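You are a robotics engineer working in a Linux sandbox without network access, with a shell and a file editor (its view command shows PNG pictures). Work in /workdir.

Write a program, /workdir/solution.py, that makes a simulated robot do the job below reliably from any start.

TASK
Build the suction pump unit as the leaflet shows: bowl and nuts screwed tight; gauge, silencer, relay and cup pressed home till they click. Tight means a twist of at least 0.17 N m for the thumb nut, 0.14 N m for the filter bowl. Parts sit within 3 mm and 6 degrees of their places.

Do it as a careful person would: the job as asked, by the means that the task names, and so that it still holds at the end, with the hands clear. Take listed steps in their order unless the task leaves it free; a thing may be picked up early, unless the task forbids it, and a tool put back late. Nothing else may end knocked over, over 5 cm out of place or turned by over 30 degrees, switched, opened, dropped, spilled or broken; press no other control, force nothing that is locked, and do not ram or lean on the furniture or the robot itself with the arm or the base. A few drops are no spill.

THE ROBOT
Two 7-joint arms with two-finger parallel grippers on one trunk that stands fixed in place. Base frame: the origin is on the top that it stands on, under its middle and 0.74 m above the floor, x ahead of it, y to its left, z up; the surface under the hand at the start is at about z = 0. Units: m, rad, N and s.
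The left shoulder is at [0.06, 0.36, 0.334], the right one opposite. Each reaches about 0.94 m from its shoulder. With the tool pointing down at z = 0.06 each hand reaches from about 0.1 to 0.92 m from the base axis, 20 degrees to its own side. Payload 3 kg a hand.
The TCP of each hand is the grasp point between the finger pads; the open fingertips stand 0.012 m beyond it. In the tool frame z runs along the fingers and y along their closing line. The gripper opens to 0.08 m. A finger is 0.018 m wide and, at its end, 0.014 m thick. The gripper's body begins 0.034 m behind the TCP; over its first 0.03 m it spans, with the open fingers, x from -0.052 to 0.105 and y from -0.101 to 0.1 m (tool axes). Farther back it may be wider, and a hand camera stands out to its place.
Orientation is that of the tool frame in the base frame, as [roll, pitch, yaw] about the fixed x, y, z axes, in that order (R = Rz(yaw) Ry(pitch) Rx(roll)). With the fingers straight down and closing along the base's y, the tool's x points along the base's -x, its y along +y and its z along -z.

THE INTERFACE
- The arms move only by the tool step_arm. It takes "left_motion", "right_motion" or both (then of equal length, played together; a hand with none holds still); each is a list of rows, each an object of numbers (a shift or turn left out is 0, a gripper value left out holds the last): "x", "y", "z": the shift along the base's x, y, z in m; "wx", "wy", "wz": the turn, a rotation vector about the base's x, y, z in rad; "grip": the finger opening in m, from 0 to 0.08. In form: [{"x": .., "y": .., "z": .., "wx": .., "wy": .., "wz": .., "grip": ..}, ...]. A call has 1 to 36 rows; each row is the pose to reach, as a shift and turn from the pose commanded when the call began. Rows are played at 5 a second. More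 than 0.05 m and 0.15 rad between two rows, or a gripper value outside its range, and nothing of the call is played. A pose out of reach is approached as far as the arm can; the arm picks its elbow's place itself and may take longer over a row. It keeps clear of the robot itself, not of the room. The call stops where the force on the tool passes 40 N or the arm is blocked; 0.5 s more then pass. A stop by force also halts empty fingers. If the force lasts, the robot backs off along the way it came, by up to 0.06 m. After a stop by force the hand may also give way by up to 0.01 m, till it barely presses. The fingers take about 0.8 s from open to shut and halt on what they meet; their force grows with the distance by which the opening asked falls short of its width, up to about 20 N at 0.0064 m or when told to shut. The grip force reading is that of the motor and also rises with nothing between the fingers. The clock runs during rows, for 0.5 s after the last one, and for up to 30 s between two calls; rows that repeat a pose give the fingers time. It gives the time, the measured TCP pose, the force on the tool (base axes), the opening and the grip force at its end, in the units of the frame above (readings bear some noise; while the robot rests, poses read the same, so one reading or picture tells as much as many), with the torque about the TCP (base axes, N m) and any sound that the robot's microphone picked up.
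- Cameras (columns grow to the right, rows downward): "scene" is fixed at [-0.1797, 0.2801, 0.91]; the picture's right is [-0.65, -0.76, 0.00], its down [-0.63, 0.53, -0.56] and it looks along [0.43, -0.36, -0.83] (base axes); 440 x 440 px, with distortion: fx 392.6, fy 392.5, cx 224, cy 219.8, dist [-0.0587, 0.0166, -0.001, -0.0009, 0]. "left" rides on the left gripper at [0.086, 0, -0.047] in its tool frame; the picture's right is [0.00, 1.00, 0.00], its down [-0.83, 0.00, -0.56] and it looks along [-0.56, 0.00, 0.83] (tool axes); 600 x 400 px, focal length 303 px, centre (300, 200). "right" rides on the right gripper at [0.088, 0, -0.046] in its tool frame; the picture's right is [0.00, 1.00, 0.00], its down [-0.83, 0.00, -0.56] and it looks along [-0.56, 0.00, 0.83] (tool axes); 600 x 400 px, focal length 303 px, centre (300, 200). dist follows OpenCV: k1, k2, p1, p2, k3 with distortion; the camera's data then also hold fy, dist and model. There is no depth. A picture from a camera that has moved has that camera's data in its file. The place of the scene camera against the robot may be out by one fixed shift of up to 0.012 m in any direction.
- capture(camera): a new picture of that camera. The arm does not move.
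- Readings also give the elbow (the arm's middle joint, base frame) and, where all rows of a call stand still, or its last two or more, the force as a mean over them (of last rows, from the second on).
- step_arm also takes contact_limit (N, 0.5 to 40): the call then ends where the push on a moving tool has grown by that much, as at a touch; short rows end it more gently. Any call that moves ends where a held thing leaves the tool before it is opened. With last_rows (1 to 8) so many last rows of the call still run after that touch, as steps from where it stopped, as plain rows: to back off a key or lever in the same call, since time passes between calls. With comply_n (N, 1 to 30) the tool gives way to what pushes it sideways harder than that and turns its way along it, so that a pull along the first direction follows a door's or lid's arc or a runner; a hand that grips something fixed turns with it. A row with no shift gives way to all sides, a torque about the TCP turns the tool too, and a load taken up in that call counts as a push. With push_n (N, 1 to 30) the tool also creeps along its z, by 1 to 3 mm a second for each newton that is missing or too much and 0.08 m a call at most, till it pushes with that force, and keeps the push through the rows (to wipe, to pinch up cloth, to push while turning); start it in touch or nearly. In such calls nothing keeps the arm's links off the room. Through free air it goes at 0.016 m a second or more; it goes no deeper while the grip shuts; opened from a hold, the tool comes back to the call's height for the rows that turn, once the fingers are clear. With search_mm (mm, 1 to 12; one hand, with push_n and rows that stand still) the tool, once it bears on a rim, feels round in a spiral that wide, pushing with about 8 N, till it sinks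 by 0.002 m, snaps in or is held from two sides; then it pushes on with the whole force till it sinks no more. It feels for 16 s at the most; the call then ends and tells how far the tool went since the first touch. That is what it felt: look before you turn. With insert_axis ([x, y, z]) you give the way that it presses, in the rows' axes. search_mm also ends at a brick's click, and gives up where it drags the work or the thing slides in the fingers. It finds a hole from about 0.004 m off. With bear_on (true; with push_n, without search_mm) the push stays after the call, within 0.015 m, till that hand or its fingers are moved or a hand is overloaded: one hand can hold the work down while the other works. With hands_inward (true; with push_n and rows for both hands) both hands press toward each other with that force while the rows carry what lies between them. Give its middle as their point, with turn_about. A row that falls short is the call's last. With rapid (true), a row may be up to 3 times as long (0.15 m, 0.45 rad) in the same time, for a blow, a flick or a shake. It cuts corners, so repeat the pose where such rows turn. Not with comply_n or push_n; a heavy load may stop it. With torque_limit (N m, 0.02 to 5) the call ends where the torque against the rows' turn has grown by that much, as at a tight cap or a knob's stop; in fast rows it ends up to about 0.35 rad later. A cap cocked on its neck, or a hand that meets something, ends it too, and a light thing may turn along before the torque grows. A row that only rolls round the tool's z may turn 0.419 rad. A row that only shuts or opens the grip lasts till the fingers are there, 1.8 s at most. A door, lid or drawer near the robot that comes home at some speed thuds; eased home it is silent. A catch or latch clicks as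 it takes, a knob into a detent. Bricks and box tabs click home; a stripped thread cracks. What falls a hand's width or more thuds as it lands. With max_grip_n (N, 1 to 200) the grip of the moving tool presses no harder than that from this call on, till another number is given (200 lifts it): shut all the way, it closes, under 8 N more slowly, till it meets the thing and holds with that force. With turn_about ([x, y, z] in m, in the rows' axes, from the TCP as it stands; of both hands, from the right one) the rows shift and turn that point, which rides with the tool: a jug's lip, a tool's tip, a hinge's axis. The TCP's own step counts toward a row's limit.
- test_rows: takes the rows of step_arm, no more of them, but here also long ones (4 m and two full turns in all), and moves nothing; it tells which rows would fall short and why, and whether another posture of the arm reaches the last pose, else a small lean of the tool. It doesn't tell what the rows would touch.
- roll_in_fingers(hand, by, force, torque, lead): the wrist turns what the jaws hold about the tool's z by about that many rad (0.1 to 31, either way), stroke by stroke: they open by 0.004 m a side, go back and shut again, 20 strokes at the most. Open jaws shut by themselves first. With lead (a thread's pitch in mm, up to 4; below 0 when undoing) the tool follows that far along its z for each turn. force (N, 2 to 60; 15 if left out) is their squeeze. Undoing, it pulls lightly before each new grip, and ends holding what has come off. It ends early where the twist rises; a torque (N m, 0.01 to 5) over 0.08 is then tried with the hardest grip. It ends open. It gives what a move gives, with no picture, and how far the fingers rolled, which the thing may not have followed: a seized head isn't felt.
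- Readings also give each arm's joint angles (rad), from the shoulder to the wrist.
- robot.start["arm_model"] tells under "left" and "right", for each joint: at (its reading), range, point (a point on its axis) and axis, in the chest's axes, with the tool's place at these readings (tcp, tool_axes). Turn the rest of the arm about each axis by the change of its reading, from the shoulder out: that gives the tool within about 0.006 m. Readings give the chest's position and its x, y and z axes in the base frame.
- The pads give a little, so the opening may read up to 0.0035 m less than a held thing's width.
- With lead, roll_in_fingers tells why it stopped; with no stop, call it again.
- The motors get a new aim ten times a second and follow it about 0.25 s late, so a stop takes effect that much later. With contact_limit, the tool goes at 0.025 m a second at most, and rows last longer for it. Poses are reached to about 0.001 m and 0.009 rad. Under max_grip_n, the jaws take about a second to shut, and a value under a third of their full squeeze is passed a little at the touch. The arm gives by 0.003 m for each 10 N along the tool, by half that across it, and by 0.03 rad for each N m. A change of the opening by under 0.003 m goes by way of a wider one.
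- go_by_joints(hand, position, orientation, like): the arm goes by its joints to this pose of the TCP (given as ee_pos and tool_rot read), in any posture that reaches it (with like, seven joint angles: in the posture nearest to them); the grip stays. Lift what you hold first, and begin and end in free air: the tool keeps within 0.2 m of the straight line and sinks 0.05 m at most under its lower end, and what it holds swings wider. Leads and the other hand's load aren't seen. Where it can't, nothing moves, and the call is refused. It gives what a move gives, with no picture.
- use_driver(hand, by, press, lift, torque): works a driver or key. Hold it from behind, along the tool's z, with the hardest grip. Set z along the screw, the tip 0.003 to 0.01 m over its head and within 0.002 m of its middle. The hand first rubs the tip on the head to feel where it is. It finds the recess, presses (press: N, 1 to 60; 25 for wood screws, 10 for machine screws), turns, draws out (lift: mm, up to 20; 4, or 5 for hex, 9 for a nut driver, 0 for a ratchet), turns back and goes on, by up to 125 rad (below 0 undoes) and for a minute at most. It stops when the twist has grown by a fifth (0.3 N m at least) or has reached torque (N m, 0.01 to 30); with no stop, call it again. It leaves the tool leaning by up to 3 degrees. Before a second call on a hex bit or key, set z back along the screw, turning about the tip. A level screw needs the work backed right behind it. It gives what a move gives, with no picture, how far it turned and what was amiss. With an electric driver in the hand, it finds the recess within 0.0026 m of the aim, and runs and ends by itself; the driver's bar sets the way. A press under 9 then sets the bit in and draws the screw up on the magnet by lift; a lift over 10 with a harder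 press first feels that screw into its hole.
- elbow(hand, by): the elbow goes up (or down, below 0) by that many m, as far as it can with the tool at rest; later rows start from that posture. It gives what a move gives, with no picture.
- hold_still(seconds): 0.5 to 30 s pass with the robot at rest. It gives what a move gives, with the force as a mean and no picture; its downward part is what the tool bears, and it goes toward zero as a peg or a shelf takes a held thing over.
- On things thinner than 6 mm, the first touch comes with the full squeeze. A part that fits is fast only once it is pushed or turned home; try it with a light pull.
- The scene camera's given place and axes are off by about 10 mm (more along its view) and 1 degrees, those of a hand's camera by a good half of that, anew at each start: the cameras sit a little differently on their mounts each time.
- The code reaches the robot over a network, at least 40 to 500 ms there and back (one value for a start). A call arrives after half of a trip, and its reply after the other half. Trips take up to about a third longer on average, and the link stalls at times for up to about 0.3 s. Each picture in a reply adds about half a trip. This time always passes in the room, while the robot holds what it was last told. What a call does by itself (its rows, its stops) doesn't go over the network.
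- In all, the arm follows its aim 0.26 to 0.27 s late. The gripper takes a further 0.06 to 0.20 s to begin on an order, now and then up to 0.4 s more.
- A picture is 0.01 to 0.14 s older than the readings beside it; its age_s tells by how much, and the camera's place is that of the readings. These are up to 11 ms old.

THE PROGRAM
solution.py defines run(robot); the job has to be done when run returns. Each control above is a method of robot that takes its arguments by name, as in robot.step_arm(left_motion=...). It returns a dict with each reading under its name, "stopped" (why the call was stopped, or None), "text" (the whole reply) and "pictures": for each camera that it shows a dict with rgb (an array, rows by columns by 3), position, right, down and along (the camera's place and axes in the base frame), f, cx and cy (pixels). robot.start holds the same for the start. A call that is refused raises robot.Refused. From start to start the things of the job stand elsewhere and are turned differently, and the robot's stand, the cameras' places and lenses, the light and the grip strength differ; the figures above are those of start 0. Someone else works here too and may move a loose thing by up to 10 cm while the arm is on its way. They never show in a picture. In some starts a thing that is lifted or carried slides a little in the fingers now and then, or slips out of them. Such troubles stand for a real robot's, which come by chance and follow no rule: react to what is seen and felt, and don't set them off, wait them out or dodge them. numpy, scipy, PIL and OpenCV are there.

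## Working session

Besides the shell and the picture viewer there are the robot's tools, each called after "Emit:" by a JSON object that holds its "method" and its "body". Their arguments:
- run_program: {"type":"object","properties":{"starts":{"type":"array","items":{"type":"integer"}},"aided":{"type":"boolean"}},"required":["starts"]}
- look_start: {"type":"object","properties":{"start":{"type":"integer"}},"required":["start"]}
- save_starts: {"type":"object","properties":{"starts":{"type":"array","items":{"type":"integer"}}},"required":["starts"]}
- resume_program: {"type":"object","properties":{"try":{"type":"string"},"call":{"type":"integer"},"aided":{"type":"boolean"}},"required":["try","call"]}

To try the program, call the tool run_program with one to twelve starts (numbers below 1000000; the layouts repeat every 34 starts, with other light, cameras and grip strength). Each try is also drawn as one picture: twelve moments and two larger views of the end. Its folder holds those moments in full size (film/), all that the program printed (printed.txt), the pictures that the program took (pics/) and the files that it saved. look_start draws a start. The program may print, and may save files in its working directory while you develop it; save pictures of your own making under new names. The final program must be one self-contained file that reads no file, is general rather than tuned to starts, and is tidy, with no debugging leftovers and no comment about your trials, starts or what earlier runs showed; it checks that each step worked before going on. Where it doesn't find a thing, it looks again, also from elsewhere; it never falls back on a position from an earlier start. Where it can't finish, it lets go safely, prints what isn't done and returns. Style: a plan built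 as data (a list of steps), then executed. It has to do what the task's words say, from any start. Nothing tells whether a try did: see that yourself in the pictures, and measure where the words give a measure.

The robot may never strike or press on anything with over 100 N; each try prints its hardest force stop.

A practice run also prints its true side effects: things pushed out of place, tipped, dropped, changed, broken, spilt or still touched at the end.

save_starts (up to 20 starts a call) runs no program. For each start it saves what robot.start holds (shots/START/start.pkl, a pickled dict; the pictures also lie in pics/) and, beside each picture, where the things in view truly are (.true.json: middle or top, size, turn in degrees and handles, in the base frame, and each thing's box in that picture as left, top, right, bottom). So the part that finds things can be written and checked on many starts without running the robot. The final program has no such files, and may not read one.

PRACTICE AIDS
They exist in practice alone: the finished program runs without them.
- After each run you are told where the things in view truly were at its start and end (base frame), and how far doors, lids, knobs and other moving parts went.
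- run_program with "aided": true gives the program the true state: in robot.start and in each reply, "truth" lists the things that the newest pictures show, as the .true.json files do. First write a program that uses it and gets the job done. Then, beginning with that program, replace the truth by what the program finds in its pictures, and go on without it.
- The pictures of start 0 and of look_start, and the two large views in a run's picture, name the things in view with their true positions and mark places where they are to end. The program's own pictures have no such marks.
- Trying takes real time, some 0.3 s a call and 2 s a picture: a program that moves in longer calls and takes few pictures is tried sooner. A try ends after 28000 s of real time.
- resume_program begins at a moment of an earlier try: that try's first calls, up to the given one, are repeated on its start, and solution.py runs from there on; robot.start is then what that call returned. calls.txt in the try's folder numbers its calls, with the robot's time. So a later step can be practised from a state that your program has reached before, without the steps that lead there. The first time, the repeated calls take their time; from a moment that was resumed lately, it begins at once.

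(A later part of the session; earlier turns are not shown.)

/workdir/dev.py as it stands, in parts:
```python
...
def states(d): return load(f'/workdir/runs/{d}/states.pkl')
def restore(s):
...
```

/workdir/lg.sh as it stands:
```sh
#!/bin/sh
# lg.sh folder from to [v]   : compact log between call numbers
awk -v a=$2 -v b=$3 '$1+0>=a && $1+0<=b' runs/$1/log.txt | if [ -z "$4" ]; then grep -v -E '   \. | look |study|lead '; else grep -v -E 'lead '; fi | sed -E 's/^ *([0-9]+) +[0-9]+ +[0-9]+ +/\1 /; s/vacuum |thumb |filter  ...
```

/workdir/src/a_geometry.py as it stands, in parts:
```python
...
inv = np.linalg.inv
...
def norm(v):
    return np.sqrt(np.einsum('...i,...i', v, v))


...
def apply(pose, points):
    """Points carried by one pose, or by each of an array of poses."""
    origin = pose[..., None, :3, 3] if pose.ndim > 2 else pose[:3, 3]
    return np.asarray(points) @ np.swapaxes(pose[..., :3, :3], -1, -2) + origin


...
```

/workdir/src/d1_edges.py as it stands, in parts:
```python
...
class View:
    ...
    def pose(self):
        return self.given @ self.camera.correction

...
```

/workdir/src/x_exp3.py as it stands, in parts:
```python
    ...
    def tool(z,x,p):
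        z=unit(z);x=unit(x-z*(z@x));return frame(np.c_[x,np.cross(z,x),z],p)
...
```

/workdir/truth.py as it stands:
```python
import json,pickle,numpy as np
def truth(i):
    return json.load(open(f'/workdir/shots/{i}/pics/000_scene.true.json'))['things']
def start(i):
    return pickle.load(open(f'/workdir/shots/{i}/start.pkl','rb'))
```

```bash
cd /workdir; ./lg.sh 017_start13 45 330 | grep -v -E 'refit_chassis|examine|regard \(' | cut -c1-190 | head -70
```

```text
54 wall_foot (view#5, view#13, view#16, view#19) = -0.588
54 WALL -0.588 <chassis [311 -170 41] t0 y-90 err[0.9 0.3 -0.2]> <stand [639 -121 156] t0 y-90> <panel [526 456 52] t0 y0> <board [265 -402 14] t0 y-91> <board [345 80 10] t0 y-90>
54 missing [] spare 20
54 carry_out pad
54 find pad
62 = (<pad [107 48 6] t0 y144 err[0.7 0.7 -0.0]>)
62 = <pad [107 48 6] t0 y144 err[0.7 0.7 -0.0]>
62 best None = (right:g15/15.3/w40 t15 c2.3, pass>g180/7.5/w40 c0.7, pass>g0/15.5/w40 c0.9, right:g0/15.5/w40 t0 c0.8)
62 pick <pad [107 48 6] t0 y144 err[0.7 0.7 -0.0]> right:g15/15.3/w40 t15 c2.3
70 close_on right <pad [107 48 6] t0 y-126 err[1.4 1.0 -0.1]> g15/15.3/w40 = hold right g15/14.5/w40
71 best hold right g15/14.5/w40 = (pass>g180/7.5/w40 c0.7, pass>g0/15.5/w40 c0.9, right:g0/15.5/w40 t0 c0.8)
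71 hand_over pass>g180/7.5/w40 c0.7
78 in hand was <pad [421 9 290] t97 y15 err[-0.5 -0.4 0.8]> now <pad [421 8 289] t97 y17 err[0.4 -0.8 -0.4]>
85 close_on left <pad [421 8 288] t97 y17 err[0.4 -0.8 -0.5]> g180/7.5/w40 = hold left g180/7.5/w40
88 best hold left g180/7.5/w40 = (pass>g0/15.5/w40 c0.9, right:g0/15.5/w40 t0 c0.8)
88 hand_over pass>g0/15.5/w40 c0.9
94 in hand was <pad [371 1 221] t90 y-0 err[-0.1 -0.6 -0.3]> now <pad [371 1 221] t90 y-1 err[0.2 -0.8 -0.1]>
101 close_on right <pad [371 1 221] t90 y-1 err[0.2 -0.8 -0.1]> g0/15.5/w40 = hold right g0/16.7/w40
104 best hold right g0/16.7/w40 = (right:g0/16.7/w40 t0 c0.8)
104 insert pad right:g0/16.7/w40 t0 c0.8
108 in hand was <pad [353 -120 111] t0 y90 err[-0.2 0.5 -0.0]> now <pad [353 -119 111] t1 y90 err[-0.1 1.0 0.2]>
112 in hand was <pad [352 -120 42] t0 y90 err[0.4 0.1 -0.2]> now <pad [352 -120 42] t1 y91 err[0.5 0.3 0.0]>
119 in hand was <pad [352 -120 41] t0 y90 err[0.1 0.5 1.3]> now <pad [352 -120 40] t0 y90 err[0.2 0.5 0.5]>
127 in hand was <pad [353 -118 42] t0 y90 err[-0.5 0.9 0.9]> now <pad [354 -118 42] t0 y90 err[-0.4 1.0 0.5]>
135 in hand was <pad [352 -119 41] t0 y90 err[0.6 0.4 -0.4]> now <pad [352 -118 41] t0 y90 err[0.6 1.0 -0.1]>
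143 in hand was <pad [352 -120 42] t0 y90 err[0.4 1.6 -0.1]> now <pad [352 -120 42] t0 y90 err[0.4 1.5 -0.3]>
150 in hand was <pad [354 -120 41] t0 y90 err[0.1 1.4 0.1]> now <pad [354 -120 41] t0 y90 err[0.2 1.4 -0.2]>
155 in hand was <pad [353 -117 42] t0 y90 err[0.6 1.1 -0.3]> now <pad [353 -116 42] t0 y90 err[0.7 1.5 -0.1]>
159 in hand was <pad [351 -119 41] t0 y90 err[0.0 1.4 0.4]> now <pad [351 -119 41] t0 y90 err[0.0 1.2 0.2]>
165 in hand was <pad [351 -120 42] t0 y90 err[0.5 1.3 -0.3]> now <pad [351 -120 42] t0 y90 err[0.5 1.3 -0.2]>
169 in hand was <pad [353 -121 40] t0 y90 err[0.1 1.6 -0.3]> now <pad [353 -121 40] t0 y90 err[0.1 1.7 -0.1]>
173 in hand was <pad [355 -119 41] t0 y90 err[0.3 1.8 0.1]> now <pad [355 -119 41] t0 y90 err[0.3 1.7 -0.2]>
181 set_down 
186 !! insert  the pad would not go on
186 recover the pad would not go on
186 find pad
190 = (<pad [451 -406 6] t0 y59 err[0.8 0.7 -0.0]>)
190 = <pad [451 -406 6] t0 y59 err[0.8 0.7 -0.0]>
190 best None = (right:g0/15.5/w40 t0 c0.9, right:g0/15.5/w40 t0 c0.8)
190 pick <pad [451 -406 6] t0 y59 err[0.8 0.7 -0.0]> right:g0/15.5/w40 t0 c0.9
196 close_on right <pad [451 -406 6] t0 y-31 err[0.7 0.8 -0.0]> g0/15.5/w40 = hold right g0/15.7/w40
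197 best hold right g0/15.7/w40 = (right:g0/15.7/w40 t0 c1.1)
197 insert pad right:g0/15.7/w40 t0 c1.1
199 in hand was <pad [353 -119 111] t0 y90 err[-0.1 0.3 0.4]> now <pad [353 -118 112] t2 y91 err[-0.0 0.9 0.6]>
207 in hand was <pad [352 -119 40] t0 y90 err[-0.6 0.9 0.2]> now <pad [352 -116 38] t2 y90 err[-0.5 4.4 -1.8]>
208 = False
208 best hold right g1/17.6/w40 = (pass>g135/7.8/w40 c0.4, pass>g0/15.5/w40 c1.1, right:g0/15.5/w40 t0 c0.8)
208 hand_over pass>g135/7.8/w40 c0.4
216 in hand was <pad [373 12 218] t93 y12 err[3.7 3.4 -1.9]> now <pad [370 8 220] t95 y16 err[0.6 -1.1 0.1]>
221 close_on left <pad [370 8 220] t95 y16 err[0.6 -1.1 0.1]> g135/7.8/w40 = hold left g135/8.0/w40
224 best hold left g135/8.0/w40 = (pass>g0/15.5/w40 c0.9, right:g0/15.5/w40 t0 c0.8)
224 hand_over pass>g0/15.5/w40 c0.9
231 in hand was <pad [420 -0 287] t44 y-26 err[-0.8 -1.1 0.6]> now <pad [420 0 287] t42 y-25 err[-0.6 -1.0 1.3]>
237 close_on right <pad [420 0 287] t42 y-25 err[-0.6 -1.0 1.3]> g0/15.5/w40 = hold right g0/14.4/w40
241 best hold right g0/14.4/w40 = (right:g0/14.4/w40 t0 c1.1)
241 insert pad right:g0/14.4/w40 t0 c1.1
243 in hand was <pad [353 -119 111] t0 y-90 err[-0.4 0.1 2.1]> now <pad [353 -115 108] t2 y-89 err[-0.4 3.8 -1.4]>
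244 = False
244 best hold right g2/17.8/w40 = (pass>g135/7.8/w40 c0.5, pass>g0/15.5/w40 c1.1, right:g0/15.5/w40 t0 c0.8)
244 hand_over pass>g135/7.8/w40 c0.5
246 REFUSED go_by_joints was refused: it found no way there; nothing moved [ 1.49  0.02 -1.1   2.55  1.71  1.71 -3.2 ]
246 !! travel right ([ 1.265  0.536 -0.874 -2.483  1.885  1.057 -3.398]) array the right arm found no way
246 .. hand_over  the right arm found no way
246 recover the right arm found no way
246 best hold right g2/17.8/w40 = (pass>g135/7.8/w40 c0.5, pass>g0/15.5/w40 c1.1, right:g0/15.5/w40 t0 c0.8)
246 hand_over pass>g135/7.8/w40 c0.5
248 REFUSED go_by_joints was refused: it found no way there; nothing moved [ 1.49  0.02 -1.1   2.55  1.71  1.71 -3.2 ]
248 !! travel right ([ 1.265  0.536 -0.874 -2.483  1.885  1.057 -3.398]) array the right arm found no way
248 .. hand_over  the right arm found no way
248 recover the right arm found no way
```

```bash
cd /workdir; W=170 ./lg.sh 017_start13 105 135 v | grep -v -E 'regard \(|in hand' | head -40;  W=250 ./lg.sh 017_start23 262 275 v | head -20
```

```text
108 refit_chassis view#108 (<pad [353 -119 111] t1 y90 err[-0.1 1.0 0.2]>) = 0.0005084
109 . r rows4 [0.1 -0.3 -74.2] lim5 > [353.1 -120.4 47.8] F [-0.  0. -0.] o39.3 g38   
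110 . r rows9 [0.0 0.0 -8.0] lim3 > [353.0 -120.4 42.4] F [ 0. -0. -0.] o39.3 g38 STOP row 6 (right hand): the force on the tool changed by as much as was asked
111 . r rows1 [0.0 0.0 9.1] lim12 > [352.3 -121.0 52.3] F [ 1.  0. -1.] o39.3 g38   
112 refit_chassis view#112 (<pad [352 -120 42] t1 y91 err[0.5 0.3 0.0]>) = 0.0004617
113 . r rows1 [0.2 0.9 -5.0] lim5 > [352.8 -119.8 47.6] F [ 0. -0. -0.] o39.3 g38   
114 . r rows1 [-0.2 -0.2 -0.2] lim- > [353.0 -119.7 47.7] F [ 1.  1. -0.] o39.3 g38   
115 . r rows1 [-0.3 -0.3 -0.3] lim- > [352.9 -119.6 47.6] F [ 0. -1.  0.] o39.3 g38   
116 . r rows1 [-0.2 -0.3 -0.2] lim- > [352.4 -120.2 47.3] F [0. 0. 1.] o39.3 g38   
117 . r rows9 [0.0 0.0 -8.0] lim3 > [352.4 -120.4 42.8] F [ 1. -1.  0.] o39.3 g38 STOP row 7 (right hand): the force on the tool changed by as much as was asked
118 . r rows1 [0.0 0.0 8.5] lim12 > [351.8 -120.7 51.6] F [ 0. -0.  0.] o39.3 g38   
119 refit_chassis view#119 (<pad [352 -120 40] t0 y90 err[0.2 0.5 0.5]>) = 0.0002009
120 . r rows1 [1.2 1.2 -3.5] lim5 > [353.8 -119.9 47.6] F [0. 0. 0.] o39.3 g38   
121 . r rows1 [-0.5 0.2 0.3] lim- > [353.5 -119.0 47.6] F [ 0.  0. -0.] o39.3 g38   
122 . r rows1 [-0.3 -0.3 0.3] lim- > [352.6 -119.4 48.3] F [ 0.  0. -0.] o39.3 g38   
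123 . r rows1 [0.2 -0.1 -0.1] lim- > [353.4 -119.6 47.9] F [ 0.  0. -1.] o39.3 g37   
124 . r rows1 [-0.2 0.0 0.1] lim- > [353.3 -119.6 47.9] F [-1.  1. -1.] o39.3 g38   
125 . r rows9 [0.0 0.0 -8.0] lim3 > [353.2 -119.7 44.4] F [-0.  0. -0.] o39.3 g37 STOP row 6 (right hand): the force on the tool changed by as much as was asked
126 . r rows1 [0.0 0.0 7.7] lim12 > [353.1 -119.3 53.0] F [ 0.  0. -1.] o39.3 g38   
127 refit_chassis view#127 (<pad [354 -118 42] t0 y90 err[-0.4 1.0 0.5]>) = 0.000193
128 . r rows1 [-1.6 -0.5 -4.5] lim5 > [350.9 -120.3 48.1] F [0. 0. 0.] o39.3 g38   
129 . r rows1 [0.3 0.3 0.2] lim- > [350.8 -119.9 48.1] F [-1.  0.  0.] o39.3 g38   
130 . r rows1 [0.4 0.1 0.2] lim- > [352.3 -120.1 48.2] F [0. 0. 0.] o39.3 g38   
131 . r rows1 [-0.5 0.2 0.2] lim- > [351.8 -119.1 48.2] F [-0.  0.  0.] o39.3 g38   
132 . r rows1 [-0.2 -0.4 0.2] lim- > [350.8 -119.7 49.0] F [ 0. -0.  0.] o39.3 g38   
133 . r rows9 [0.0 0.0 -8.0] lim3 > [351.4 -120.1 41.7] F [ 1. -1.  0.] o39.3 g37 STOP row 9 (right hand): the force on the tool changed by as much as was asked
134 . r rows1 [0.0 0.0 10.8] lim12 > [351.1 -119.9 52.1] F [ 0. -0. -0.] o39.3 g38   
135 refit_chassis view#135 (<pad [352 -118 41] t0 y90 err[0.6 1.0 -0.1]>) = 0.0003003
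262 look [ 0.363 -0.21   0.038] 0.16 0.58 None = view#262
262 study plate = (0.5072, <plate [431 -121 22] t1 y90 err[1.0 -0.9 -1.3]>)
262 study pump = (0.1474, <pump [396 -278 36] t91 y128 err[34.9 -68.5 -1.9]>)
262 study nut = (0.7704, <nut [431 -253 7] t0 y-3 err[1.4 -1.5 -0.5]>)
262 study nut = (0.7547, <nut [423 -300 6] t0 y165 err[1.1 -1.5 -0.5]>)
262 study pump = (0.6655, <pump [362 -210 38] t0 y41 err[0.9 -1.2 -0.2]>)
262 = (<pump [362 -210 38] t0 y41 err[0.9 -1.2 -0.2]>)
262 = <pump [362 -210 38] t0 y41 err[0.9 -1.2 -0.2]>
262 best None = (left:g0/44.0/w28 t0 c0.0, left:g0/44.0/w28 t0 c0.5)
262 pick <pump [362 -210 38] t0 y41 err[0.9 -1.2 -0.2]> left:g0/44.0/w28 t0 c0.0
264 . l grip 44.8 > [359.0 564.4 591.0] F [0. 1. 1.] o44.9 g0   
268 . l rows4 [-1.4 -0.8 -72.0] lim5 > [361.1 -211.3 77.1] F [-0.  0.  1.] o44.9 g0   
269 . l rows9 [0.1 1.0 -25.0] lim4 > [361.2 -209.9 52.3] F [ 0. -1.  0.] o44.9 g0   
270 . l grip 0.0 > [361.0 -210.1 52.3] F [-0.  1.  0.] o27.4 g34   
270 close_on left <pump [361 -210 38] t0 y-49 err[0.2 -1.3 -0.2]> g0/44.0/w28 = hold left g0/44.2/w28
271 . l rows5 [0.0 0.0 97.0] lim12 > [360.4 -211.0 149.4] F [ 0.  0. -0.] o0.0 g26   
272 . l grip 60.0 > [360.4 -211.0 149.3] F [-0. -1. -0.] o60.6 g0   
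272 !! pick  the pump slipped out of the fingers
272 recover the pump slipped out of the fingers
272 find pump
```

```bash
cd /workdir; cat > t43.py <<'EOF'
from t39 import *
for d in ('017_start23','017_start13','017_start20'):
  for s in states(d):
    if not s['tag'].startswith('regard') or s['n']>260: continue
    if d[-2:]=='13' and 110<s['n']<190: continue
    b=restore(s);h=b.held.hand;tool=b.body.pose(h)
    t=[t for t in s['truth'] if t['name']==b.held.name and 'centre' in t]
    if t: t=min(t,key=lambda t:norm(t['centre']-tool[:3,3]));print(d[4:],s['n'],h[0],b.held.name[-5:],(apply(inv(tool),np.array(t['centre']))*1e3).round(1),'down in tool',(-tool[2,:3]).round(1),{k:v for k,v in t.items() if k not in('name','centre','box')})
EOF
python3 t43.py | cut -c1-200; cat runs/017_start23/printed.txt | tail -20 | cut -c1-600
```

```text
start23 70 l r pad [ 2.4  0.5 13.1] down in tool [ 0. -0.  1.] {'size': [0.04, 0.04, 0.012], 'yaw': -90.0, 'tilt': 3, 'foot_top_z': [0.101, 0.116]}
start23 80 l r pad [ 1.9 -0.3 13.1] down in tool [ 0.8 -0.3  0.5] {'size': [0.04, 0.04, 0.012], 'yaw': 34.0, 'tilt': 60, 'foot_top_z': [0.187, 0.236]}
start23 96 r r pad [2.1 0.5 1.7] down in tool [ 0.7 -0.   0.7] {'size': [0.04, 0.04, 0.012], 'yaw': -28.0, 'tilt': 90, 'foot_top_z': [0.347, 0.387]}
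start23 107 l r pad [0.8 0.2 9.1] down in tool [-0. -0.  1.] {'size': [0.04, 0.04, 0.012], 'yaw': 90.0, 'tilt': 11, 'foot_top_z': [0.1, 0.121]}
start23 118 l r pad [ 0.6 -0.2  9.1] down in tool [-0.5  0.9 -0.1] {'size': [0.04, 0.04, 0.012], 'yaw': -15.0, 'tilt': 106, 'foot_top_z': [0.193, 0.249]}
start23 135 r r pad [-0.5  0.5 -1.8] down in tool [-0.5 -0.9  0. ] {'size': [0.04, 0.04, 0.012], 'yaw': 177.0, 'tilt': 94, 'foot_top_z': [0.192, 0.247]}
start23 145 l r pad [-0.5  0.3 14.2] down in tool [-0.  0.  1.] {'size': [0.04, 0.04, 0.012], 'yaw': 90.0, 'tilt': 13, 'foot_top_z': [0.096, 0.117]}
start23 170 l r pad [1.1 0.3 9.8] down in tool [0. 0. 1.] {'size': [0.04, 0.04, 0.012], 'yaw': -4.0, 'tilt': 1, 'foot_top_z': [0.107, 0.12]}
start23 177 l r pad [ 0.8  0.1 10.5] down in tool [-0.5  0.9 -0.1] {'size': [0.04, 0.04, 0.012], 'yaw': -29.0, 'tilt': 94, 'foot_top_z': [0.264, 0.318]}
start23 193 r r pad [0.4 0.1 4.1] down in tool [0.7 0.  0.7] {'size': [0.04, 0.04, 0.012], 'yaw': 115.0, 'tilt': 91, 'foot_top_z': [0.347, 0.388]}
start23 205 l r pad [-0.4 -0.3  9. ] down in tool [-0.  0.  1.] {'size': [0.04, 0.04, 0.012], 'yaw': -1.0, 'tilt': 11, 'foot_top_z': [0.101, 0.121]}
start23 213 l r pad [-0.3 -0.2  8.8] down in tool [-0.5  0.9 -0.1] {'size': [0.04, 0.04, 0.012], 'yaw': 21.0, 'tilt': 105, 'foot_top_z': [0.193, 0.249]}
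start23 233 r r pad [-0.4  0.2 -0.9] down in tool [-0.5 -0.9  0. ] {'size': [0.04, 0.04, 0.012], 'yaw': 142.0, 'tilt': 90, 'foot_top_z': [0.193, 0.248]}
start23 248 l r pad [-0.1  0.2  9.1] down in tool [0. 0. 1.] {'size': [0.04, 0.04, 0.012], 'yaw': -180.0, 'tilt': 7, 'foot_top_z': [0.103, 0.12]}
start13 78 r r pad [-0.2  0.   9.1] down in tool [-0.9 -0.5  0.1] {'size': [0.04, 0.04, 0.012], 'yaw': 0.0, 'tilt': 97, 'foot_top_z': [0.261, 0.316]}
start13 94 l r pad [ 1.1  0.2 -2.1] down in tool [-0.5 -0.9 -0. ] {'size': [0.04, 0.04, 0.012], 'yaw': 0.0, 'tilt': 89, 'foot_top_z': [0.193, 0.248]}
start13 108 r r pad [-0.1 -0.2 10.7] down in tool [-0.  0.  1.] {'size': [0.04, 0.04, 0.012], 'yaw': 179.0, 'tilt': 1, 'foot_top_z': [0.104, 0.117]}
start13 199 r r pad [-1.3 -0.1 10.1] down in tool [-0. -0.  1.] {'size': [0.04, 0.04, 0.012], 'yaw': 180.0, 'tilt': 0, 'foot_top_z': [0.105, 0.117]}
start13 207 r r pad [-1.4 -0.7  9.6] down in tool [0. 0. 1.] {'size': [0.04, 0.04, 0.012], 'yaw': 179.0, 'tilt': 1, 'foot_top_z': [0.034, 0.047]}
start13 216 r r pad [-1.  -0.3  9. ] down in tool [-0.5 -0.9 -0.1] {'size': [0.04, 0.04, 0.012], 'yaw': 5.0, 'tilt': 93, 'foot_top_z': [0.193, 0.248]}
start13 231 l r pad [ 3.4  0.2 -1.4] down in tool [ 1. -0. -0.] {'size': [0.04, 0.04, 0.012], 'yaw': 64.0, 'tilt': 45, 'foot_top_z': [0.267, 0.305]}
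start13 243 r r pad [ 0.6 -0.4 10.5] down in tool [-0.  0.  1.] {'size': [0.04, 0.04, 0.012], 'yaw': 0.0, 'tilt': 4, 'foot_top_z': [0.102, 0.117]}
start20 62 r r pad [ 0.9  0.2 14.7] down in tool [0. 0. 1.] {'size': [0.04, 0.04, 0.012], 'yaw': -92.0, 'tilt': 1, 'foot_top_z': [0.101, 0.114]}
start20 65 r r pad [ 1.5 -0.2 13.7] down in tool [-0. -0.  1.] {'size': [0.04, 0.04, 0.012], 'yaw': -93.0, 'tilt': 0, 'foot_top_z': [0.106, 0.118]}
start20 72 r r pad [ 1.4 -0.4 14. ] down in tool [-0. -0.  1.] {'size': [0.04, 0.04, 0.012], 'yaw': -93.0, 'tilt': 0, 'foot_top_z': [0.036, 0.048]}
start20 100 r  pump [ 0.7  0.5 15. ] down in tool [-0. -0.  1.] {'size': [0.04, 0.04, 0.06], 'yaw': 88.0, 'tilt': 0, 'foot_top_z': [0.104, 0.164]}
start20 127 r plate [-0.2 -0.5 10.8] down in tool [ 0. -0.  1.] {'size': [0.124, 0.046, 0.005], 'yaw': -92.0, 'tilt': 0, 'foot_top_z': [0.098, 0.104]}
start20 130 r plate [-0.1 -0.2 10.7] down in tool [-0.  0.  1.] {'size': [0.124, 0.046, 0.005], 'yaw': -93.0, 'tilt': 1, 'foot_top_z': [0.104, 0.111]}
start20 163 r b nut [-4.3  0.1 10. ] down in tool [-0.5  0.   0.9] {'size': [0.024, 0.024, 0.013], 'yaw': -130.0, 'tilt': 0, 'foot_top_z': [0.104, 0.118]}
Stopped: there is no way to bring the vacuum pump to its place. Not done: vacuum pump, clamp plate, thumb nut, thumb nut, valve coil, filter element, thumb nut, filter bowl, bronze silencer, vacuum gauge, suction cup, relay
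```

```bash
cd /workdir; cat fake.py t22.py t23.py; python3 -c "
import truth as TR
for t in TR.truth(0): print({k:v for k,v in t.items() if k!='box'})
"; ls data
```

```text
"""Kinematic stand-in for the robot, for dry runs."""
from dev import *
class Fake:
    class Refused(Exception): pass
    def __init__(s,i):
        s.start=TR.start(i);s.start['truth']=TR.truth(i);s.r={k:v for k,v in s.start.items() if k!='pictures'};s.n=0
    def q(s,h): return np.array(s.r[h+'_joint angles'])*JOINT_SIGNS[h]+JOINT_OFFSETS
    def set(s,h,q):
        P=forward(h,q)[7];s.r=dict(s.r);s.n+=1
        s.r.update({h+'_joint angles':((q-JOINT_OFFSETS)*JOINT_SIGNS[h]).tolist(),h+'_ee_pos':P[:3,3].tolist(),h+'_tool_rot':Rotation.from_matrix(P[:3,:3]).as_euler('xyz').tolist(),'stopped':None,'text':''})
        return s.r
    def go_by_joints(s,hand,position,orientation,like): return s.set(hand,np.array(like)*JOINT_SIGNS[hand]+JOINT_OFFSETS)
    def capture(s,camera): return dict(pictures={camera:s.start['pictures'][camera]},truth=None)
from dev import *
PO=load('data/poses.pkl');cal=load('data/cal.pkl')
def room(T):
    r=min(T['red plug'],key=lambda t:t['centre'][1])['centre'];py=T['clamp plate'][0]['centre'][1]
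    return np.array([r[0],r[1]-(.072 if r[1]-py>.24 else 0),0])
def bench_of(i):
    m=load(f'data/{i}/meta.pkl');T={}
    for t in m['things']: T.setdefault(t['name'],[]).append(t)
    class R: start=TR.start(i)
    b=Bench(Body(R),[s.part for s in PLAN]);o=room(T);b.wall=o[1]-.863
    st=Thing('stand',LEAFLET_STAND,tpose(T['leaflet'][0]));pn=Thing('panel',PANEL,shift(o+[.065,-.048,0]))
    b.furniture=[st,pn,fence(slab(740,1200,-1400,900,0,1500))];b.screens+=[st,pn]
    b.chassis=Thing('chassis',CHASSIS,cal[i]['chassis'])
    b.boards=[Thing('board',s,frame(tpose(T[n][0])[:3,:3],tpose(T[n][0])[:3,3]*[1,1,0])) for n,s in (('large parts board',LARGE_BOARD),('small parts board',SMALL_BOARD))]
    for n,L in PO.items():
        for e in L:
            if e[0]==i: b.leads[Thing(n,KINDS[n].shape,e[2])]=1
    return b
def desc(m):
    g=m.grasp;s='%d/%.0f'%(round(np.degrees(g.slant)),g.pose[2,3]*1e3)
    if isinstance(m,Meeting): return f'pass>{s}({m.cost:.1f})'
    return f"{m.hand[0].upper()}{s} t{np.degrees(angle_between(m.tools[0][:3,2],-UP)):.0f}({m.cost:.1f})"
if __name__=='__main__':
  for i in map(int,sys.argv[1:]):
    b=bench_of(i);out=[];T0=time.time()
    for s in PLAN:
        L=[t for t in b.loose() if t.name==s.part];t0=time.time();r=s.part.split()[-1][:4]+' '
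        if L:
            try: r+=' '.join(map(desc,Planner(b,L[0],b.chassis.pose@s.seat(s.rest)).best()))
            except Trouble as e: r+='NOWAY %s'%L[0].centre
            b.forget(L[0])
        p=Thing(s.part,KINDS[s.part].shape,s.seat(s.home));b.fitted.append(p)
        if s.finish=='screw':
            try: r+=' screw '+desc(Planner(b,p,b.chassis.pose@s.seat(s.home)).from_above(KINDS[s.part].holds[0][1]*MM+.012,STROKE))
            except Trouble: r+=' NOSCREW'
        dt=time.time()-t0
        if dt>3: r+=' [%.0fs]'%dt
        out.append(r)
    print(i,'%.0fs'%(time.time()-T0),' | '.join(out),flush=True)
from t22 import *
def why(i,name,near=None):
    b=bench_of(i)
    L=[t for t in b.loose() if t.name==name];part=L[0] if near is None else min(L,key=lambda t:norm(t.centre[:2]-near))
    s=[s for s in PLAN if s.part==name][0]
    P=Planner(b,part,b.chassis.pose@s.seat(s.rest))
    nb=sorted((round(float(t.distance(part.centre))*1e3),t.name) for t in P.others+b.screens)[:4]
    print(i,name,part.centre,'tilt %.0f'%np.degrees(angle_between(part.axis,UP)),'wall %.3f'%(part.centre[1]-b.wall),nb,'site',P.seat[:2,3])
    for h in HANDS:
        sp=P.space(h,'lying');rows=[];n=0
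        for g in grasps(P.kind):
            tools,c=P.pick_poses(g)
            if not len(tools): continue
            gap=sp.hand_gap(tools,g.span-.001,reach=.014);w,q=sp.solutions(tools)
            for k in np.flatnonzero(gap>-.001):
                n+=1
                if (w==k).any():
                    qq=q[w==k];a=sp.arm_gap(qq[np.argsort(sp.strain(qq))[:20]]).max();up=sp.hand_gap(shift(np.outer([.012,.03,.06,.1],UP))@tools[k],g.span-.001,reach=.014)
                    rows.append((min(gap[k],a-.01,up.min()),round(np.degrees(g.slant)),round(np.degrees(angle_between(tools[k][:3,2],-UP))),round(gap[k]*1e3,1),round(a*1e3),(up*1e3).round().tolist()))
        print('  ',h,'free',n,'ik',len(rows),[r[1:] for r in sorted(rows,key=first,reverse=True)[:2]],'picks',sum(P.picking(h,g) is not None for g in grasps(P.kind)[::3] if len(P.pick_poses(g)[0])),'seat',[round(np.degrees(g.slant)) for g in grasps(P.kind) if g.slant<.85 and g.cost==.03*7 and P.seating(h,g)])
if __name__=='__main__':
  for a in [(0,'bronze silencer'),(0,'suction cup'),(14,'suction cup'),(14,'relay'),(21,'thumb nut',(.433,-.326)),(21,'thumb nut',(.195,-.414)),(21,'suction cup'),(1,'valve coil'),(1,'bronze silencer'),(11,'thumb nut',(.1,0)),(11,'valve coil'),(26,'bronze silencer'),(26,'suction cup'),(26,'relay'),(30,'suction cup')][int(sys.argv[1])::2]: why(*a)
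{'name': 'pump chassis', 'centre': [0.261, -0.126, 0.041], 'size': [0.24, 0.15, 0.082], 'yaw': -86.0, 'tilt': 0, 'foot_top_z': [0.0, 0.082]}
{'name': 'rubber pad', 'centre': [0.021, 0.151, 0.006], 'size': [0.04, 0.04, 0.012], 'yaw': 150.0, 'tilt': 0, 'foot_top_z': [0.0, 0.012]}
{'name': 'vacuum pump', 'centre': [0.106, 0.16, 0.03], 'size': [0.04, 0.04, 0.06], 'yaw': -146.0, 'tilt': 0, 'foot_top_z': [0.0, 0.06]}
{'name': 'clamp plate', 'centre': [0.385, 0.128, 0.023], 'size': [0.124, 0.046, 0.005], 'yaw': -88.0, 'tilt': 0, 'foot_top_z': [0.02, 0.025]}
{'name': 'filter element', 'centre': [0.366, -0.443, 0.009], 'size': [0.019, 0.019, 0.03], 'yaw': -2.0, 'tilt': 90, 'foot_top_z': [-0.004, 0.021]}
{'name': 'valve coil', 'centre': [0.292, -0.369, 0.023], 'size': [0.028, 0.028, 0.03], 'yaw': 57.0, 'tilt': 0, 'foot_top_z': [0.008, 0.038]}
{'name': 'thumb nut', 'centre': [0.325, 0.113, 0.015], 'size': [0.024, 0.024, 0.013], 'yaw': -98.0, 'tilt': 0, 'foot_top_z': [0.008, 0.021]}
{'name': 'thumb nut', 'centre': [0.28, 0.083, 0.015], 'size': [0.024, 0.024, 0.013], 'yaw': 155.0, 'tilt': 0, 'foot_top_z': [0.008, 0.021]}
{'name': 'thumb nut', 'centre': [0.256, 0.277, 0.007], 'size': [0.024, 0.024, 0.013], 'yaw': -77.0, 'tilt': 0, 'foot_top_z': [0.0, 0.013]}
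{'name': 'filter bowl', 'centre': [0.109, -0.144, 0.024], 'size': [0.036, 0.035, 0.048], 'yaw': -139.0, 'tilt': 0, 'foot_top_z': [0.0, 0.048]}
{'name': 'vacuum gauge', 'centre': [0.418, -0.301, 0.014], 'size': [0.042, 0.042, 0.041], 'yaw': -41.0, 'tilt': 54, 'foot_top_z': [-0.021, 0.049]}
{'name': 'bronze silencer', 'centre': [0.168, -0.449, 0.008], 'size': [0.016, 0.016, 0.044], 'yaw': 123.0, 'tilt': 90, 'foot_top_z': [-0.003, 0.019]}
{'name': 'relay', 'centre': [0.422, -0.102, 0.016], 'size': [0.026, 0.026, 0.032], 'yaw': 37.0, 'tilt': 0, 'foot_top_z': [0.0, 0.032]}
{'name': 'suction cup', 'centre': [0.387, -0.497, 0.014], 'size': [0.026, 0.025, 0.028], 'yaw': -135.0, 'tilt': 0, 'foot_top_z': [0.0, 0.028]}
{'name': 'leaflet', 'centre': [0.596, -0.185, 0.154], 'size': [0.5, 0.218, 0.309], 'yaw': -88.0, 'tilt': 0, 'foot_top_z': [0.0, 0.309]}
{'name': 'small parts board', 'centre': [0.285, -0.345, 0.014], 'size': [0.15, 0.23, 0.028], 'yaw': -90.0, 'tilt': 0, 'foot_top_z': [0.0, 0.028]}
0
1
11
14
15
21
26
28
3
30
5
8
cal.pkl
pads0.pkl
paints.pkl
poses.pkl
upright.pkl
```

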